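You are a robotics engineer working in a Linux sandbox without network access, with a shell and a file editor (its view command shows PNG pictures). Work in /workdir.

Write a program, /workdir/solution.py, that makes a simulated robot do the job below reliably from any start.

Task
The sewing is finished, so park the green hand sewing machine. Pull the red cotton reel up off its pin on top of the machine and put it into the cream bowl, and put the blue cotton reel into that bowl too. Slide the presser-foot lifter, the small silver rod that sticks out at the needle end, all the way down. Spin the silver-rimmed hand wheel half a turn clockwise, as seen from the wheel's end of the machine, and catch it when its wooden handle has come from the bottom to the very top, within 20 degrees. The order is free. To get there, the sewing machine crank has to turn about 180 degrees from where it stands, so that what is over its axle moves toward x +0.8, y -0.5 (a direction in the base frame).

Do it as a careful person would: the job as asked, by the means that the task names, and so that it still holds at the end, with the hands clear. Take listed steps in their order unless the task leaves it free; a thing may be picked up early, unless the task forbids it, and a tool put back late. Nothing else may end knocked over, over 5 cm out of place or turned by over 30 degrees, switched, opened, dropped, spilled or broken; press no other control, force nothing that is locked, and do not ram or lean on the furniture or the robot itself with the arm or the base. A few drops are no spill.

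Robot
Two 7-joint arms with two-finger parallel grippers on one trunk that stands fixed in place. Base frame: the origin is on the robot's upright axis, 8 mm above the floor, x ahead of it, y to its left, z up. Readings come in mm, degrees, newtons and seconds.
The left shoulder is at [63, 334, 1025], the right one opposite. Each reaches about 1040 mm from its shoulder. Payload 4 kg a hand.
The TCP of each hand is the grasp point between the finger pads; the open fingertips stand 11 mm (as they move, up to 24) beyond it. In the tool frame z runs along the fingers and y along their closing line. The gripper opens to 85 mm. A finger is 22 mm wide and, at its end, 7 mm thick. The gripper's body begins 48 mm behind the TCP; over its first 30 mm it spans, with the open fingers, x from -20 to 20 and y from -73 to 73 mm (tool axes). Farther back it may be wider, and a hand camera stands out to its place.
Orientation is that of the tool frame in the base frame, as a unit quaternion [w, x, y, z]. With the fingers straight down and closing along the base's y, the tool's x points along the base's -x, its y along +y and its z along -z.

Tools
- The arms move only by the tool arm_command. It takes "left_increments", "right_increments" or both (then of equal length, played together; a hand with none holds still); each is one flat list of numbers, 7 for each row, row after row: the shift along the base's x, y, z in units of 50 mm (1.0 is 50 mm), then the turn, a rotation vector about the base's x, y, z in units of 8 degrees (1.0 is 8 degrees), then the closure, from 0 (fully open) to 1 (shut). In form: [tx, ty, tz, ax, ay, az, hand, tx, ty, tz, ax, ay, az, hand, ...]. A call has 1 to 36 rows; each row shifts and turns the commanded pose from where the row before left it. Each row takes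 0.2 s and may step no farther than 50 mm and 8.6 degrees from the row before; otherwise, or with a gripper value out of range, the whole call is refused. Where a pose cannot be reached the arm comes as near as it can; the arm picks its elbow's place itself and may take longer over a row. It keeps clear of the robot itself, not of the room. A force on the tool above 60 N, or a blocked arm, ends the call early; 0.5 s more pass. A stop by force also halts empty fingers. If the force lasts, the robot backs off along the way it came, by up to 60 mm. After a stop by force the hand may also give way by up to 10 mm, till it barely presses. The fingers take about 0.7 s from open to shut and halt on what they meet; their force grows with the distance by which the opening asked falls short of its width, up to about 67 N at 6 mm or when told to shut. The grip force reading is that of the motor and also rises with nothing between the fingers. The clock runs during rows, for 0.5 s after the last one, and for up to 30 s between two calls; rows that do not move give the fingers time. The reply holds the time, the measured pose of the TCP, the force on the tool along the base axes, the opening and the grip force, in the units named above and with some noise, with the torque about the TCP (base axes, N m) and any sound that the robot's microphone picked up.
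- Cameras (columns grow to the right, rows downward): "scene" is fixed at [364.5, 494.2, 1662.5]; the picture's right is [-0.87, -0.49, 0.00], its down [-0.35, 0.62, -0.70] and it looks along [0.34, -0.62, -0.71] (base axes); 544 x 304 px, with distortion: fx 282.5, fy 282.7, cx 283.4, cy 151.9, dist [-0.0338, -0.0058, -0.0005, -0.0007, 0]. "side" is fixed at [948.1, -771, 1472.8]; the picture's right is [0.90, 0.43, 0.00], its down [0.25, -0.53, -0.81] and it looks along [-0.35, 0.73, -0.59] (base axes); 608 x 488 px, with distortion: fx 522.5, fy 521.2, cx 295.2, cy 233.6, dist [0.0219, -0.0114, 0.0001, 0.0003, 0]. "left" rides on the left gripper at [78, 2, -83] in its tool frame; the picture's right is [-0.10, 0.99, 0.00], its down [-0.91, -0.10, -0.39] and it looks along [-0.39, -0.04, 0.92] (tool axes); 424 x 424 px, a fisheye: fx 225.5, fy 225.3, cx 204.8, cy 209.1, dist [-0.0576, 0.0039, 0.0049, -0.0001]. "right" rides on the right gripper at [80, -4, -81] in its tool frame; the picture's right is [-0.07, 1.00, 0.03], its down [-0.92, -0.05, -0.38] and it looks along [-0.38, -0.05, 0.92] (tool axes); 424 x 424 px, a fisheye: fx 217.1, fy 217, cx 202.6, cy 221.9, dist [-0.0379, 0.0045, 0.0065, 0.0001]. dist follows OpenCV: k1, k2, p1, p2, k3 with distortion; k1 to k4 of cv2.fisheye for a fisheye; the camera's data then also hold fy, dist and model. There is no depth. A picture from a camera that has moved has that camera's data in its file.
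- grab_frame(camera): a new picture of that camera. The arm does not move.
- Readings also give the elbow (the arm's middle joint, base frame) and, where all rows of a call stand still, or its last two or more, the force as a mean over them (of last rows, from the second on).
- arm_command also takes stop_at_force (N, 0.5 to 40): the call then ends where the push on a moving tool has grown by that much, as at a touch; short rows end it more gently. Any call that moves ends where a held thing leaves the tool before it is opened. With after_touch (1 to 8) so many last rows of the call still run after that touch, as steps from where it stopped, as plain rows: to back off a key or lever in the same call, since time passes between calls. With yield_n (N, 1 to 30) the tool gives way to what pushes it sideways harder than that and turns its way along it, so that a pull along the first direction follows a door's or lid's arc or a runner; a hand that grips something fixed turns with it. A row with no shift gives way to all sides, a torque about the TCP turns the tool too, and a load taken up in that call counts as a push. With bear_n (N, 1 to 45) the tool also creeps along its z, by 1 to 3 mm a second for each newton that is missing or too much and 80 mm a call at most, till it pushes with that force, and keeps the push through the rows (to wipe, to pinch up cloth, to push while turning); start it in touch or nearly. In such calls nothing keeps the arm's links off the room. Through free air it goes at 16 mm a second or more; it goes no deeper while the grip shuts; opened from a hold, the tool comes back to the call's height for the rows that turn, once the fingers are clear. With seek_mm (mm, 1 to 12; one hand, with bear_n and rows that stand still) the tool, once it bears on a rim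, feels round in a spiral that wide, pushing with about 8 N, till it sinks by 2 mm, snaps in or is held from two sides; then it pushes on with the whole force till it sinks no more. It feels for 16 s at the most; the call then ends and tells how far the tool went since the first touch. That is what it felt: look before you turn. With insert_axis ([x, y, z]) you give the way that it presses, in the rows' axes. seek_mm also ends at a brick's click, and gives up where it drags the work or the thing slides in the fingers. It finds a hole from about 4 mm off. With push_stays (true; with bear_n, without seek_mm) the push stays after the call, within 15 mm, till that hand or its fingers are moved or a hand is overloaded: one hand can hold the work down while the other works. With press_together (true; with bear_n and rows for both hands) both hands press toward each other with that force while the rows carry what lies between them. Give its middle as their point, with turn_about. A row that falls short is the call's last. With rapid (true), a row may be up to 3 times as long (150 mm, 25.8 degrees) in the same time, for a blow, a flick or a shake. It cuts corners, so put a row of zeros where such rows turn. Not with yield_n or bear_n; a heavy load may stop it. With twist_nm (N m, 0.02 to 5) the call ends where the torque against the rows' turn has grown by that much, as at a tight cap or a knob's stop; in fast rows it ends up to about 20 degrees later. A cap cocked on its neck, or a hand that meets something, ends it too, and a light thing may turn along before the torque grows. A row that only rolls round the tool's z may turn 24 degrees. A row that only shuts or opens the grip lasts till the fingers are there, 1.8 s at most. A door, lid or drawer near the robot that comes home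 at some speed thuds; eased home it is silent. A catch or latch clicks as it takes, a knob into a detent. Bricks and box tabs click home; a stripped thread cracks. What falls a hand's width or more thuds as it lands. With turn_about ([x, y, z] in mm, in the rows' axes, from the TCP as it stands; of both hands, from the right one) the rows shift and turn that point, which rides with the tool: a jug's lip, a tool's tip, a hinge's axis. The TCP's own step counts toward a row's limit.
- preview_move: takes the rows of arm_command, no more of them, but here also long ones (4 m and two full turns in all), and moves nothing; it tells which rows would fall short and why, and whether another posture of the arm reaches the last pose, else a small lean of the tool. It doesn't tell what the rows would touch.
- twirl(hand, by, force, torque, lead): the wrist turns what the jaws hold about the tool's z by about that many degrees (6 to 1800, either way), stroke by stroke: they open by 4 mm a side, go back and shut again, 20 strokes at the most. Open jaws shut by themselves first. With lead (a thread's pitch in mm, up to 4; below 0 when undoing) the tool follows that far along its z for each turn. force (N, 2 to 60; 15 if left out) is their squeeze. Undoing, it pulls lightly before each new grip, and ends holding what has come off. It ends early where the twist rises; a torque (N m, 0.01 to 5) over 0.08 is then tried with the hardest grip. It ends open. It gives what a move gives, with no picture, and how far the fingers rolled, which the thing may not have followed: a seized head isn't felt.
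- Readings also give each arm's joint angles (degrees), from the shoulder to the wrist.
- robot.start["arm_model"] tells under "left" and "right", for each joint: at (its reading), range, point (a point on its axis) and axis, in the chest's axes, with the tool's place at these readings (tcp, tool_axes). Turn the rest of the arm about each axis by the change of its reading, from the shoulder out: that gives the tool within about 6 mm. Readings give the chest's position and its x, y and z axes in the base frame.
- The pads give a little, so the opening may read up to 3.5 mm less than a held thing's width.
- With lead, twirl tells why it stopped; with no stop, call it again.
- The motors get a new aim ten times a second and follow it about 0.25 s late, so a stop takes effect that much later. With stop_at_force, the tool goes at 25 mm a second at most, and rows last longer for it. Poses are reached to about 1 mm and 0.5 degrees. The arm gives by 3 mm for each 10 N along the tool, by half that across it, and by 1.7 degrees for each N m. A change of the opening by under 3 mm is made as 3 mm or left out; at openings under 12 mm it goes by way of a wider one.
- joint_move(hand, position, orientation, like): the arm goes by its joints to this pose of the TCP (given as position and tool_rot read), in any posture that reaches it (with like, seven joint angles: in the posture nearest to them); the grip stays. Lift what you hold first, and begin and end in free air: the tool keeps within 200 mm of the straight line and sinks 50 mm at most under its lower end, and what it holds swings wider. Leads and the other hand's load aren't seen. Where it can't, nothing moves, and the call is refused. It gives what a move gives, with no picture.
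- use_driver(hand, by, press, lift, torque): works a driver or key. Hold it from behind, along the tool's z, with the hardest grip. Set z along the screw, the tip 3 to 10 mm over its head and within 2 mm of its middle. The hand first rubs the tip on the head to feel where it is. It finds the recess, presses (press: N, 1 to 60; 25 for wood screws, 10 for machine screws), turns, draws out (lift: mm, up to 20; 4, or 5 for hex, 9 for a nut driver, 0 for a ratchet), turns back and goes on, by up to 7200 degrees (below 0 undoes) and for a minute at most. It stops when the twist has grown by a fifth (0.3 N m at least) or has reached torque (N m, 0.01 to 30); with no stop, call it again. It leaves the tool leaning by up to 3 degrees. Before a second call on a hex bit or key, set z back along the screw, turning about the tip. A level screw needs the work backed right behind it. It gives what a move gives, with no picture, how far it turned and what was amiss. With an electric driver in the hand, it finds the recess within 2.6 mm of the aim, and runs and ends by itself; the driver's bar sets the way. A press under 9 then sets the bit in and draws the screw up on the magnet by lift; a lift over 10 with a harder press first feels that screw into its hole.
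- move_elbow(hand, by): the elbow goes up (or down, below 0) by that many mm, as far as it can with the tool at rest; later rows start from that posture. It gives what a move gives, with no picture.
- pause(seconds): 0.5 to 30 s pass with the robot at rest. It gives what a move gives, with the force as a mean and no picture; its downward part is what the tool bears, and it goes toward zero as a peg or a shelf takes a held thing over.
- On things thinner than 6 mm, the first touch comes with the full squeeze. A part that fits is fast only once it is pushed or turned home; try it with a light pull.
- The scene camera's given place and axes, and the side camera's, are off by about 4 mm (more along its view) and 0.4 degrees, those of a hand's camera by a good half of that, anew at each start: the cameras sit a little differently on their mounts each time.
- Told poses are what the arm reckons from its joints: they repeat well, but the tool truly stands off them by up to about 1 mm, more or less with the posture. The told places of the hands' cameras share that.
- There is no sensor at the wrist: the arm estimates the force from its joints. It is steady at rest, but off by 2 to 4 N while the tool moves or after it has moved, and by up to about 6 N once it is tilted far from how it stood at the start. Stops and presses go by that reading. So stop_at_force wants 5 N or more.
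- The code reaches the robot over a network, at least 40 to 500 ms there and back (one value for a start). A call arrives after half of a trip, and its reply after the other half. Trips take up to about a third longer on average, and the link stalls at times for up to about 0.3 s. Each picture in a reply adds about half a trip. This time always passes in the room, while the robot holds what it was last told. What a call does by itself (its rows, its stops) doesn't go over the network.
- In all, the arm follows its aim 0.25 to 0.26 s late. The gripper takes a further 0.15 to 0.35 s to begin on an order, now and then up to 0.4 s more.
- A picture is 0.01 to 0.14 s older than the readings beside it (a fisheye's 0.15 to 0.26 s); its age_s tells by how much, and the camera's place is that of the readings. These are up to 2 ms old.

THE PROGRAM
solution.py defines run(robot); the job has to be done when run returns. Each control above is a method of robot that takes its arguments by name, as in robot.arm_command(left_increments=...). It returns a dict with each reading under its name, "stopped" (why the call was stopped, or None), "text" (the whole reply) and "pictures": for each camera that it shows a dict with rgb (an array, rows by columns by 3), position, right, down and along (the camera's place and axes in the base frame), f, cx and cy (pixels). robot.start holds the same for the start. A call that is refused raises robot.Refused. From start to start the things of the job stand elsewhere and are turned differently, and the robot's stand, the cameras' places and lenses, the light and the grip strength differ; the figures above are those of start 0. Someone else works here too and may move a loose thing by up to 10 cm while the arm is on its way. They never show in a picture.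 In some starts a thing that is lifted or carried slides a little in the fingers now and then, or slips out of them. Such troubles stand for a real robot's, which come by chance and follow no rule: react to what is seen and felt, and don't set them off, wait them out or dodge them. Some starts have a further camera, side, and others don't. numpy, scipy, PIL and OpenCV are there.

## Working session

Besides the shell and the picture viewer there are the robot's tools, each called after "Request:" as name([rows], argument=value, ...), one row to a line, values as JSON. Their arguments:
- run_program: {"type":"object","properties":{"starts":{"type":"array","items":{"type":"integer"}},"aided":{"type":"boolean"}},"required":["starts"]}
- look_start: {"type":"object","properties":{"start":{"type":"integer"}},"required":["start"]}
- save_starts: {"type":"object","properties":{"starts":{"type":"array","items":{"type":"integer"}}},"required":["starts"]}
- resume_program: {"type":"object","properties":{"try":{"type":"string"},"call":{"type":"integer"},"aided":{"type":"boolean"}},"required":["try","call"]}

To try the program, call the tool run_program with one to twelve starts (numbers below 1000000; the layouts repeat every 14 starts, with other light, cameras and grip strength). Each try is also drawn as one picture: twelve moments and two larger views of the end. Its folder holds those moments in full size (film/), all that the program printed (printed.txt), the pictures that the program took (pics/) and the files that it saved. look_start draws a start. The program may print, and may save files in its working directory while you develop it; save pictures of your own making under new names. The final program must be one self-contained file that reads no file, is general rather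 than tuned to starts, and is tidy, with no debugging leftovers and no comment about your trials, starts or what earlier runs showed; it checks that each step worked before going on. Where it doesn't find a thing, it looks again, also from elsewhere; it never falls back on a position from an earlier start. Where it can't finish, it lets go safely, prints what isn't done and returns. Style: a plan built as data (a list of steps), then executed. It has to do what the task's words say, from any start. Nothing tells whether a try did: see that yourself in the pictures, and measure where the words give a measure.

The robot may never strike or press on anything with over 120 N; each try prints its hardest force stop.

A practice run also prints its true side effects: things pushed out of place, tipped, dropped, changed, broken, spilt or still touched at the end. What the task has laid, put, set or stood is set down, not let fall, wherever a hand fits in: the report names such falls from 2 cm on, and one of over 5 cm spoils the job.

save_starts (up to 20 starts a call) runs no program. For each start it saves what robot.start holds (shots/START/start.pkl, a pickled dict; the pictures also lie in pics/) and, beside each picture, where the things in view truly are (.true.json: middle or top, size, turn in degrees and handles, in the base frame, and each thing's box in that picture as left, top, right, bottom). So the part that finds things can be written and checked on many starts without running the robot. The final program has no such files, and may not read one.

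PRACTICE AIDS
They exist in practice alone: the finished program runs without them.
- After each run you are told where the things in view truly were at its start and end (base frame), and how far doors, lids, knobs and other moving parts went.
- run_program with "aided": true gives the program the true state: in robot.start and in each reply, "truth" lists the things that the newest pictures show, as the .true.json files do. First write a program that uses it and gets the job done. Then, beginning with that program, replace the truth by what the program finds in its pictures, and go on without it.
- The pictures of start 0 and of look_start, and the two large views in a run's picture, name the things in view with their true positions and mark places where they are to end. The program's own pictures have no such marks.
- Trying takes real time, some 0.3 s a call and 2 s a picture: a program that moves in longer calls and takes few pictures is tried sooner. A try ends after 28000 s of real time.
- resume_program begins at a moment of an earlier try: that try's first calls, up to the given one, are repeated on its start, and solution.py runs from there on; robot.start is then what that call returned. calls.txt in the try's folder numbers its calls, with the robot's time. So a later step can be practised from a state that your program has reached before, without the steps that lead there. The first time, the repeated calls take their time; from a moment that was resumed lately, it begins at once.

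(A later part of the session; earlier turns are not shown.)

Request:
run_program(starts=[4,6,7,8,11,13], aided=true)

```text
start 4: the program ran to its end; ended at 869 s after 574 calls; force stops 0; side effects: machine reel on the floor; picture: runs/008_start4/film.png
truly, at the start (base frame, mm): reel of red machine thread middle [858.0, 246.0, 1012.0], turned -58.0 degrees; sugar basin middle [546.0, 374.0, 783.0], turned 31.0 degrees; cotton reel middle [620.0, 276.0, 779.0], turned 33.0 degrees; presser foot lifter middle [796.0, 465.0, 879.0], slid to 0.2 (shut 0.0, open 27.0); sewing machine crank middle [904.0, 112.0, 956.0], turned to 0.0 degrees (shut 0.0, open 360.0); quilt patch middle [468.0, 558.0, 761.0], its own corners [[354.0, 554.0, 761.0], [469.0, 447.0, 763.0], [578.0, 561.0, 763.0], [462.0, 667.0, 762.0]], 100% lying open
truly, at the end (base frame, mm): 
truly, parts that move: presser foot lifter slides from 0 (shut) to 27 (open) mm: 0.2 at the start, 0.2 to 0.2 on the way, 0.2 at the end; sewing machine crank turns from 0 (shut) to 360 (open) degrees: 0 at the start, 0 to 0 on the way, 0 at the end; needle bar slides from 0 (shut) to 30 (open) mm: 2 at the start, 2 to 2 on the way, 2 at the end; sewing table button drawer slides from 0 (shut) to 352 (open) mm: 0 at the start, 0 to 0 on the way, 0 at the end; sewing table scrap drawer slides from 0 (shut) to 352 (open) mm: 0 at the start, 0 to 0 on the way, 0 at the end; sewing table thread drawer slides from 0 (shut) to 352 (open) mm: 60.8 at the start, 60.8 to 60.8 on the way, 60.8 at the end
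put the red reel into the bowl: the reel does not go into the bowl
put the red reel into the bowl: the reel does not go into the bowl
put the red reel into the bowl: the reel does not go into the bowl
put the red reel into the bowl: the reel does not go into the bowl
put the red reel into the bowl: the reel does not go into the bowl
put the red reel into the bowl: the reel does not go into the bowl
STOP 622  heard: thud, thud
Not done: put the red reel into the bowl
cpu 45

start 6: the program ran to its end; ended at 390 s after 185 calls; force stops 0; side effects: none; picture: runs/008_start6/film.png
truly, at the start (base frame, mm): reel of red machine thread middle [320.0, -819.0, 1023.0], turned -24.0 degrees; sugar basin middle [576.0, -514.0, 795.0], turned 122.0 degrees; cotton reel middle [351.0, -582.0, 790.0], turned -27.0 degrees; presser foot lifter middle [541.0, -766.0, 891.0], slid to 0.2 (shut 0.0, open 27.0); sewing machine crank middle [185.0, -860.0, 968.0], turned to 0.0 degrees (shut 0.0, open 360.0)
truly, at the end (base frame, mm): reel of red machine thread middle [586.0, -526.0, 793.0], turned -18.0 degrees; sugar basin middle [576.0, -514.0, 795.0], turned 122.0 degrees; cotton reel middle [568.0, -503.0, 798.0], turned -24.0 degrees; presser foot lifter middle [541.0, -766.0, 864.0], slid to 27.0 (shut 0.0, open 27.0); sewing machine crank middle [185.0, -860.0, 968.0], turned to -0.0 degrees (shut 0.0, open 360.0)
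truly, parts that move: presser foot lifter slides from 0 (shut) to 27 (open) mm: 0.2 at the start, -0 to 27 on the way, 27 at the end; sewing machine crank turns from 0 (shut) to 360 (open) degrees: 0 at the start, 0 to 0 on the way, -0 at the end; needle bar slides from 0 (shut) to 30 (open) mm: 2 at the start, 2 to 2.4 on the way, 2.4 at the end; sewing table scrap drawer slides from 0 (shut) to 352 (open) mm: 28.7 at the start, 28.7 to 28.7 on the way, 28.7 at the end; sewing table button drawer slides from 0 (shut) to 352 (open) mm: 50.2 at the start, 50.2 to 50.2 on the way, 50.2 at the end; sewing table thread drawer slides from 0 (shut) to 352 (open) mm: 0 at the start, 0 to 0 on the way, 0 at the end
turn the hand wheel until its handle is on top: the wheel's handle is not to be seen
turn the hand wheel until its handle is on top: the wheel's handle is not to be seen
turn the hand wheel until its handle is on top: the wheel's handle is not to be seen
turn the hand wheel until its handle is on top: the wheel's handle is not to be seen
Not done: turn the hand wheel until its handle is on top
cpu 28

start 7: the program ran to its end; ended at 958 s after 527 calls; force stops 0; side effects: machine reel on the floor; picture: runs/008_start7/film.png
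truly, at the start (base frame, mm): reel of red machine thread middle [904.0, 154.0, 1010.0], turned -129.0 degrees; sugar basin middle [605.0, 402.0, 782.0], turned -43.0 degrees; cotton reel middle [681.0, 190.0, 777.0], turned 60.0 degrees; presser foot lifter middle [842.0, 374.0, 878.0], slid to 0.2 (shut 0.0, open 27.0); sewing machine crank middle [949.0, 21.0, 955.0], turned to 0.0 degrees (shut 0.0, open 360.0)
truly, at the end (base frame, mm): 
truly, parts that move: presser foot lifter slides from 0 (shut) to 27 (open) mm: 0.2 at the start, 0.2 to 27 on the way, 27 at the end; sewing machine crank turns from 0 (shut) to 360 (open) degrees: 0 at the start, 0 to 0 on the way, -0 at the end; needle bar slides from 0 (shut) to 30 (open) mm: 2 at the start, 2 to 2.4 on the way, 2.4 at the end; sewing table scrap drawer slides from 0 (shut) to 352 (open) mm: 69.6 at the start, 69.6 to 69.6 on the way, 69.6 at the end; sewing table button drawer slides from 0 (shut) to 352 (open) mm: 0 at the start, 0 to 0 on the way, 0 at the end; sewing table thread drawer slides from 0 (shut) to 352 (open) mm: 0 at the start, 0 to 0 on the way, 0 at the end
put the red reel into the bowl: the reel does not go into the bowl
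put the red reel into the bowl: the reel does not go into the bowl
put the red reel into the bowl: the reel does not go into the bowl
put the red reel into the bowl: the reel does not go into the bowl
put the red reel into the bowl: the reel does not go into the bowl
put the red reel into the bowl: the reel does not go into the bowl
STOP 635 stopped in row 25 (left hand): the held thing left the tool; the commanded pose is now the measured one
set the reel down: stopped in row 25 (left hand): the held thing left the tool; the commanded pose is now the measured one
turn the hand wheel until its handle is on top: the wheel's handle is not to be seen
turn the hand wheel until its handle is on top: the wheel's handle is not to be seen
turn the hand wheel until its handle is on top: the wheel's handle is not to be seen
turn the hand wheel until its handle is on top: the wheel's handle is not to be seen
Not done: put the red

start 8: the program ran to its end; ended at 1056 s after 632 calls; force stops 0; side effects: none; picture: runs/008_start8/film.png
truly, at the start (base frame, mm): reel of red machine thread middle [807.0, 307.0, 1023.0], turned 121.0 degrees; sugar basin middle [464.0, 527.0, 795.0], turned -136.0 degrees; cotton reel middle [587.0, 327.0, 790.0], turned 43.0 degrees; presser foot lifter middle [741.0, 525.0, 891.0], slid to 0.2 (shut 0.0, open 27.0); sewing machine crank middle [856.0, 175.0, 968.0], turned to 0.0 degrees (shut 0.0, open 360.0)
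truly, at the end (base frame, mm): reel of red machine thread middle [647.0, 191.0, 787.0], turned 129.0 degrees; sugar basin middle [464.0, 527.0, 795.0], turned -136.0 degrees; cotton reel middle [469.0, 537.0, 794.0], turned 88.0 degrees; presser foot lifter middle [741.0, 525.0, 864.0], slid to 27.0 (shut 0.0, open 27.0); sewing machine crank middle [856.0, 175.0, 980.0], turned to 180.7 degrees (shut 0.0, open 360.0)
truly, parts that move: presser foot lifter slides from 0 (shut) to 27 (open) mm: 0.2 at the start, -0 to 27 on the way, 27 at the end; sewing machine crank turns from 0 (shut) to 360 (open) degrees: 0 at the start, 0 to 180.7 on the way, 180.7 at the end; needle bar slides from 0 (shut) to 30 (open) mm: 2 at the start, 2 to 27.8 on the way, 27.7 at the end; sewing table scrap drawer slides from 0 (shut) to 352 (open) mm: 0 at the start, 0 to 0 on the way, 0 at the end; sewing table button drawer slides from 0 (shut) to 352 (open) mm: 66.2 at the start, 66.2 to 66.2 on the way, 66.2 at the end; sewing table thread drawer slides from 0 (shut) to 352 (open) mm: 0 at the start, 0 to 0 on the way, 0 at the end
put the red reel into the bowl: the reel does not go into the bowl
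put the red reel into the bowl: the reel does not go into the bowl
put the red reel into the bowl: the reel does not go into the bowl
put the red reel into the bowl: the reel does not go into the bowl
put the red reel into the bowl: the reel does not go into the bowl
put the red reel into the bowl: the reel does not go into the bowl
STOP 697 stopped in row 27 (left hand): the force on the tool changed by as much as was asked; the commanded pose now lies on the row's line, as far along as th
Not done: put the red reel into the bowl
cpu 51

start 11: the program ran to its end; ended at 888 s after 582 calls; force stops 0; side effects: none; picture: runs/008_start11/film.png
truly, at the start (base frame, mm): reel of red machine thread middle [835.0, 213.0, 1006.0], turned 178.0 degrees; sugar basin middle [498.0, 499.0, 778.0], turned -35.0 degrees; cotton reel middle [613.0, 274.0, 773.0], turned 41.0 degrees; presser foot lifter middle [801.0, 439.0, 874.0], slid to 0.2 (shut 0.0, open 27.0); sewing machine crank middle [864.0, 76.0, 951.0], turned to 0.0 degrees (shut 0.0, open 360.0)
truly, at the end (base frame, mm): reel of red machine thread middle [585.0, 456.0, 767.0], turned 44.0 degrees; sugar basin middle [498.0, 499.0, 778.0], turned -35.0 degrees; cotton reel middle [506.0, 508.0, 777.0], turned 60.0 degrees; presser foot lifter middle [801.0, 439.0, 847.0], slid to 27.0 (shut 0.0, open 27.0); sewing machine crank middle [865.0, 76.0, 963.0], turned to 182.4 degrees (shut 0.0, open 360.0)
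truly, parts that move: presser foot lifter slides from 0 (shut) to 27 (open) mm: 0.2 at the start, -0 to 27 on the way, 27 at the end; sewing machine crank turns from 0 (shut) to 360 (open) degrees: 0 at the start, -0.1 to 182.4 on the way, 182.4 at the end; needle bar slides from 0 (shut) to 30 (open) mm: 2 at the start, 2 to 27.8 on the way, 27.7 at the end; sewing table scrap drawer slides from 0 (shut) to 352 (open) mm: 32.2 at the start, 32.2 to 32.2 on the way, 32.2 at the end; sewing table thread drawer slides from 0 (shut) to 352 (open) mm: 52.4 at the start, 52.4 to 52.4 on the way, 52.4 at the end; sewing table button drawer slides from 0 (shut) to 352 (open) mm: 0 at the start, 0 to 0 on the way, 0 at the end
put the red reel into the bowl: the reel does not go into the bowl
put the red reel into the bowl: the reel does not go into the bowl
put the red reel into the bowl: the reel does not go into the bowl
put the red reel into the bowl: the reel does not go into the bowl
put the red reel into the bowl: the reel does not go into the bowl
put the red reel into the bowl: the reel does not go into the bowl
Not done: put the red reel into the bowl
cpu 49

start 13: the program ran to its end; ended at 818 s after 396 calls; force stops 0; side effects: none; picture: runs/008_start13/film.png
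truly, at the start (base frame, mm): reel of red machine thread middle [522.0, 709.0, 1014.0], turned 41.0 degrees; sugar basin middle [103.0, 594.0, 785.0], turned -85.0 degrees; cotton reel middle [328.0, 609.0, 781.0], turned 75.0 degrees; presser foot lifter middle [344.0, 851.0, 881.0], slid to 0.2 (shut 0.0, open 27.0); sewing machine crank middle [636.0, 627.0, 958.0], turned to 0.0 degrees (shut 0.0, open 360.0)
truly, at the end (base frame, mm): reel of red machine thread middle [522.0, 709.0, 1014.0], turned 41.0 degrees; sugar basin middle [104.0, 602.0, 785.0], turned -87.0 degrees; cotton reel middle [106.0, 613.0, 785.0], turned 125.0 degrees; presser foot lifter middle [344.0, 851.0, 855.0], slid to 27.0 (shut 0.0, open 27.0); sewing machine crank middle [636.0, 627.0, 958.0], turned to -0.0 degrees (shut 0.0, open 360.0)
truly, parts that move: presser foot lifter slides from 0 (shut) to 27 (open) mm: 0.2 at the start, 0.2 to 27 on the way, 27 at the end; sewing machine crank turns from 0 (shut) to 360 (open) degrees: 0 at the start, 0 to 0 on the way, -0 at the end; needle bar slides from 0 (shut) to 30 (open) mm: 2 at the start, 2 to 2.6 on the way, 2.6 at the end; sewing table button drawer slides from 0 (shut) to 352 (open) mm: 0 at the start, 0 to 0 on the way, 0 at the end; sewing table scrap drawer slides from 0 (shut) to 352 (open) mm: 0 at the start, 0 to 0 on the way, 0 at the end; sewing table thread drawer slides from 0 (shut) to 352 (open) mm: 28.5 at the start, 28.5 to 28.5 on the way, 28.5 at the end
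put the red reel into the bowl: no clear way to reach the red reel
put the red reel into the bowl: no clear way to reach the red reel
put the red reel into the bowl: no clear way to reach the red reel
put the red reel into the bowl: no clear way to reach the red reel
put the red reel into the bowl: no clear way to reach the red reel
put the red reel into the bowl: no clear way to reach the red reel
STOP 367 stopped in row 24 (left hand): the force on the tool changed by as much as was asked; the commanded pose now lies on the row's line, as far along as th
STOP 415 stopped in row 19 (left hand): the force on the tool changed by as much as was asked; the commanded pose now lies on the row's line, as far along as th
STOP 441 stopped in row 15 (left hand): the force on the tool changed by as much as was asked; the commanded pose now lies on the row's line, as far along as th
put the blue reel into the bowl: the reel does not go into the bowl
STOP 489 stopped in row 15 (left hand): the for
```

```bash
cd /workdir; ls runs; cut -c1-170 runs/008_start4/log.txt | sed -n 1,62p; echo ...; tail -14 runs/008_start4/log.txt | cut -c1-150
```

```text
004_start0
005_start12
006_start0
006_start2
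007_start0
007_start1
007_start10
007_start3
007_start5
007_start9
008_start11
008_start13
008_start4
008_start6
008_start7
008_start8
        fit_machine   (Machine(origin=([857.3, 247.5, 758.4]), yaw=(108.86136363137085), size=(0.9976840317062566)), ([93, 78, 79, 96], dtype=int32)) score 0 cpu 0.1
        find_wall   Wall(point=([1052.1,  542. ,  758.4]), normal=([-0.7, -0.7,  0. ])) score 0.6 cpu 0.3
    2.5 arm l [223.4 379.7 411. ] F [-2.1  0.5 -1.1] w 85.2 q [  58   17   84   78  -17  100 -158]
    4.4 arm r [-72.3 534.  410.5] F [ 0.1 -0.  -0.6] w 85.2 q [ 46  21  -1  58   0 101 133]
   12.1 joi r [-391.7  656.3  431.5] F [1.6 0.9 0.9] w 85.2 q [ 11  -1  12  82   0 100   1]
   23.2 joi l [235.4 294.9 407.7] F [-0.7  1.2 -3.7] w 85.2 q [-16  -4   4 100 -24  56  44]
       pic 1 left ['attempt', 'survey', 'look_at']
   27.9 joi l [240.4 439.7 430.8] F [-1.2 -0.  -1.7] w 85.2 q [ -8   0  -7  81   0 100   1]
   30.9 joi r [-135.4  278.4  408.1] F [ 0.2 -0.6  1.8] w 85.2 q [ 22  30  -2  56 -22  65  40]
       pic 2 right ['attempt', 'survey', 'look_at']
        fit_machine   (Machine(origin=([859.4, 247. , 759.7]), yaw=(108.99936536796353), size=(0.9932317472683165)), ([ 93, 100,  94,  82,  80,  95], dtype=int32)) score 
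       pic 3 scene ['attempt', 'survey', 'fixed_views']
       pic 4 side ['attempt', 'survey', 'fixed_views']
        find_wall   Wall(point=([1054.1,  541.2,  759.7]), normal=([-0.7, -0.7,  0. ])) score 0.81 cpu 0.4
        find_crank_angle  60 None score 0.3 cpu 0.0
        find_bowl  620.0 Bowl(origin=([547. , 372.1, 759.4]), yaw=(-2.025686078988931e-06), size=(1.0132410529673388)) score [1.0, 1.0] cpu 0.5
        find_reel red 10 Reel(colour='red', centre=([ 860.7,  245.9, 1012. ]), axis=([0., 0., 1.])) score 0.82 cpu 0.2
        find_reel blue 42.0 None score 0.33 cpu 0.3
        find_reel blue 620.0 Reel(colour='blue', centre=([620.1, 274.7, 780.7]), axis=([0., 0., 1.])) score 0.99 cpu 0.6
   41.9 joi r [-390.7  662.9  432.8] F [ 1.   0.2 -0.3] w 85.2 q [  3  -1   4  81   0 100   1]
   45.0 joi l [ 66.9 157.9 412.1] F [-0.6  0.5 -3.2] w 85.2 q [  9  20   0  71   6  55 -11]
   47.5 arm l [ 19.   58.5 347.9] F [-1.3  2.1 -2.9] w 85.2 q [  9  36   0  55   6  54 -10]
       pic 5 left ['stow_reel', 'pick_up', 'reach_for']
        find_reel red 140.0 Reel(colour='red', centre=([ 858.2,  244.8, 1012. ]), axis=([0., 0., 1.])) score 1.0 cpu 0.1
   50.5 arm l [ 10.2  36.3 311.9] F [-1.6  2.4 -2.7] w 85.2 q [  8  41   1  54   6  50 -11]
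       pic 6 left ['stow_reel', 'pick_up', 'reach_for']
        find_reel red 140.0 Reel(colour='red', centre=([ 857.6,  244.6, 1012. ]), axis=([0., 0., 1.])) score 1.0 cpu 0.1
   53.6 arm l [ 10.3  36.5 311.9] F [-2.2  1.8 -2.5] w 62.4 q [  8  40   0  54   6  49 -11]
   56.5 arm l [  0.6   8.7 271.9] F [-1.4  0.5 -2.5] w 62.4 q [  8  46   1  51   6  47 -10]
   58.7 arm l [  0.4   8.9 271.6] F [-2.2  1.2 -2.7] w 31.2 q [  8  46   1  51   6  48 -10]
   62.4 arm l [  0.6   8.7 340.6] F [-2.8  0.  -4.8] w 31.2 q [ 8 46  0 38  5 60 -9]
   68.3 arm l [207.6 268.6 144.9] F [-2.1  1.3 -2.1] w 29.5 q [ 48  36  42 108  20  38 -93]
       pic 7 left ['put_in_bowl', 'lower_into_bowl', 'track_bowl']
        find_bowl  140.0 Bowl(origin=([545.1, 372.9, 759.6]), yaw=(2.7114063581745464e-05), size=(0.9942378799945963)) score [0.71, 1.0] cpu 0.0
   71.7 arm l [232.3 248.1  99.9] F [-2.6  0.7 -1.2] w 29.5 q [ 42  41  41 109  19  29 -93]
       pic 8 left ['put_in_bowl', 'lower_into_bowl', 'track_bowl']
        find_bowl  140.0 None score [] cpu 0.0
   76.7 arm l [231.3 247.6 414.6] F [-1.2  0.2 -2.5] w 29.5 q [ 45  18  44  76  21  77 -72]
       pic 9 left ['put_in_bowl', 'lower_into_bowl', 'track_bowl']
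       pic 10 scene ['lower_into_bowl', 'track_bowl', 'fixed_views']
       pic 11 side ['lower_into_bowl', 'track_bowl', 'fixed_views']
        find_bowl  280.0 Bowl(origin=([547.6, 373.2, 759.5]), yaw=(-1.748152492773928e-05), size=(1.010929787683951)) score [0.92, 0.95] cpu 0.2
   85.9 arm l [207.7 268.  144.9] F [-1.9  0.9 -0.7] w 29.5 q [ 47  36  41 108  21  38 -95]
       pic 12 left ['put_in_bowl', 'lower_into_bowl', 'track_bowl']
        find_bowl  140.0 Bowl(origin=([545.2, 372.8, 759.6]), yaw=(-9.030087950732936e-05), size=(0.9955683519571225)) score [0.71, 1.0] cpu 0.0
   89.3 arm l [232.6 247.2 100.2] F [-1.   2.  -0.8] w 29.5 q [ 41  41  40 109  20  30 -94]
       pic 13 left ['put_in_bowl', 'lower_into_bowl', 'track_bowl']
        find_bowl  140.0 None score [] cpu 0.0
   94.3 arm l [231.9 246.4 414.1] F [-1.1  1.  -2. ] w 29.5 q [ 43  18  42  76  22  78 -72]
       pic 14 left ['put_in_bowl', 'lower_into_bowl', 'track_bowl']
       pic 15 scene ['lower_into_bowl', 'track_bowl', 'fixed_views']
       pic 16 side ['lower_into_bowl', 'track_bowl', 'fixed_views']
        find_bowl  280.0 Bowl(origin=([547.6, 373.2, 759.5]), yaw=(-1.2467778692818352e-05), size=(1.0108396445430314)) score [0.91, 0.95] cpu 0.2
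  103.5 arm l [207.2 266.9 144.9] F [-0.7  0.4 -1.4] w 29.5 q [ 46  35  40 107  22  39 -96]
       pic 17 left ['put_in_bowl', 'lower_into_bowl', 'track_bowl']
        find_bowl  140.0 Bowl(origin=([545.1, 372.8, 759.6]), yaw=(-9.953833612580444e-06), size=(0.9949779401302317)) score [0.71, 0.99] cpu 0.0
  106.9 arm l [231.4 247.4 100.3] F [-1.2  1.8 -1.3] w 29.5 q [ 41  41  39 109  22  30 -96]
       pic 18 left ['put_in_bowl', 'lower_into_bowl', 'track_bowl']
        find_bowl  140.0 None score [] cpu 0.0
  111.9 arm l [230.  246.5 413.7] F [-1.6  0.5 -4.4] w 29.5 q [ 42  18  40  76  23  78 -73]
       pic 19 left ['put_in_bowl', 'lower_into_bowl', 'track_bowl']
       pic 20 scene ['lower_into_bowl', 'track_bowl', 'fixed_views']
...
  838.3 arm l [-198.7   32.7  257.6] F [-2.7  1.  -6.6] w 43.7 q [ 37  67   9  62 121  54 -53]
  840.5 arm l [-198.7   32.7  259.1] F [-3.7  1.8 -4. ] w 17.3 q [ 37  67   9  62 121  54 -54]
  843.8 arm l [-199.7    4.9  267.4] F [-2.6  2.4 -1. ] w 17.3 q [ 25  61 -12  43  78  43   4]
  845.7 arm l [-199.7    4.9  267.2] F [-1.1  1.7 -4.3] w 43.7 q [ 25  61 -12  43  78  43   4]
  848.4 arm l [-189.    66.   296.1] F [-2.9  1.5 -3.9] w 43.7 q [28 52 -9 59 81 44 -6]
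  850.1 arm l [-189.    66.1  296.6] F [-2.8  1.6 -4.2] w 84.7 q [28 51 -9 59 81 44 -6]
  852.6 arm l [-119.8  151.4  410.1] F [-3.   1.5 -4.1] w 84.7 q [ 28  31 -11  76  77  47  -3]
  857.5 joi l [246.5 440.2 430.4] F [-1.5  1.1 -1.4] w 84.7 q [-2 -1 -2 82  0 99  1]
  862.2 joi r [-420.6  274.6  406.6] F [1.5 1.7 1.8] w 85.2 q [-12  38  -2  52 -47  76  76]
       pic 175 right ['turn_wheel', 'measure_crank', 'look_at']
        find_crank_angle  40 176.0 score 0.62 cpu 0.1
  868.5 joi r [-383.2  661.   429.9] F [2.2 2.3 2. ] w 85.2 q [ 0 -1  1 82  0 99  1]
Not done: put the red reel into the bowl
cpu 45
```

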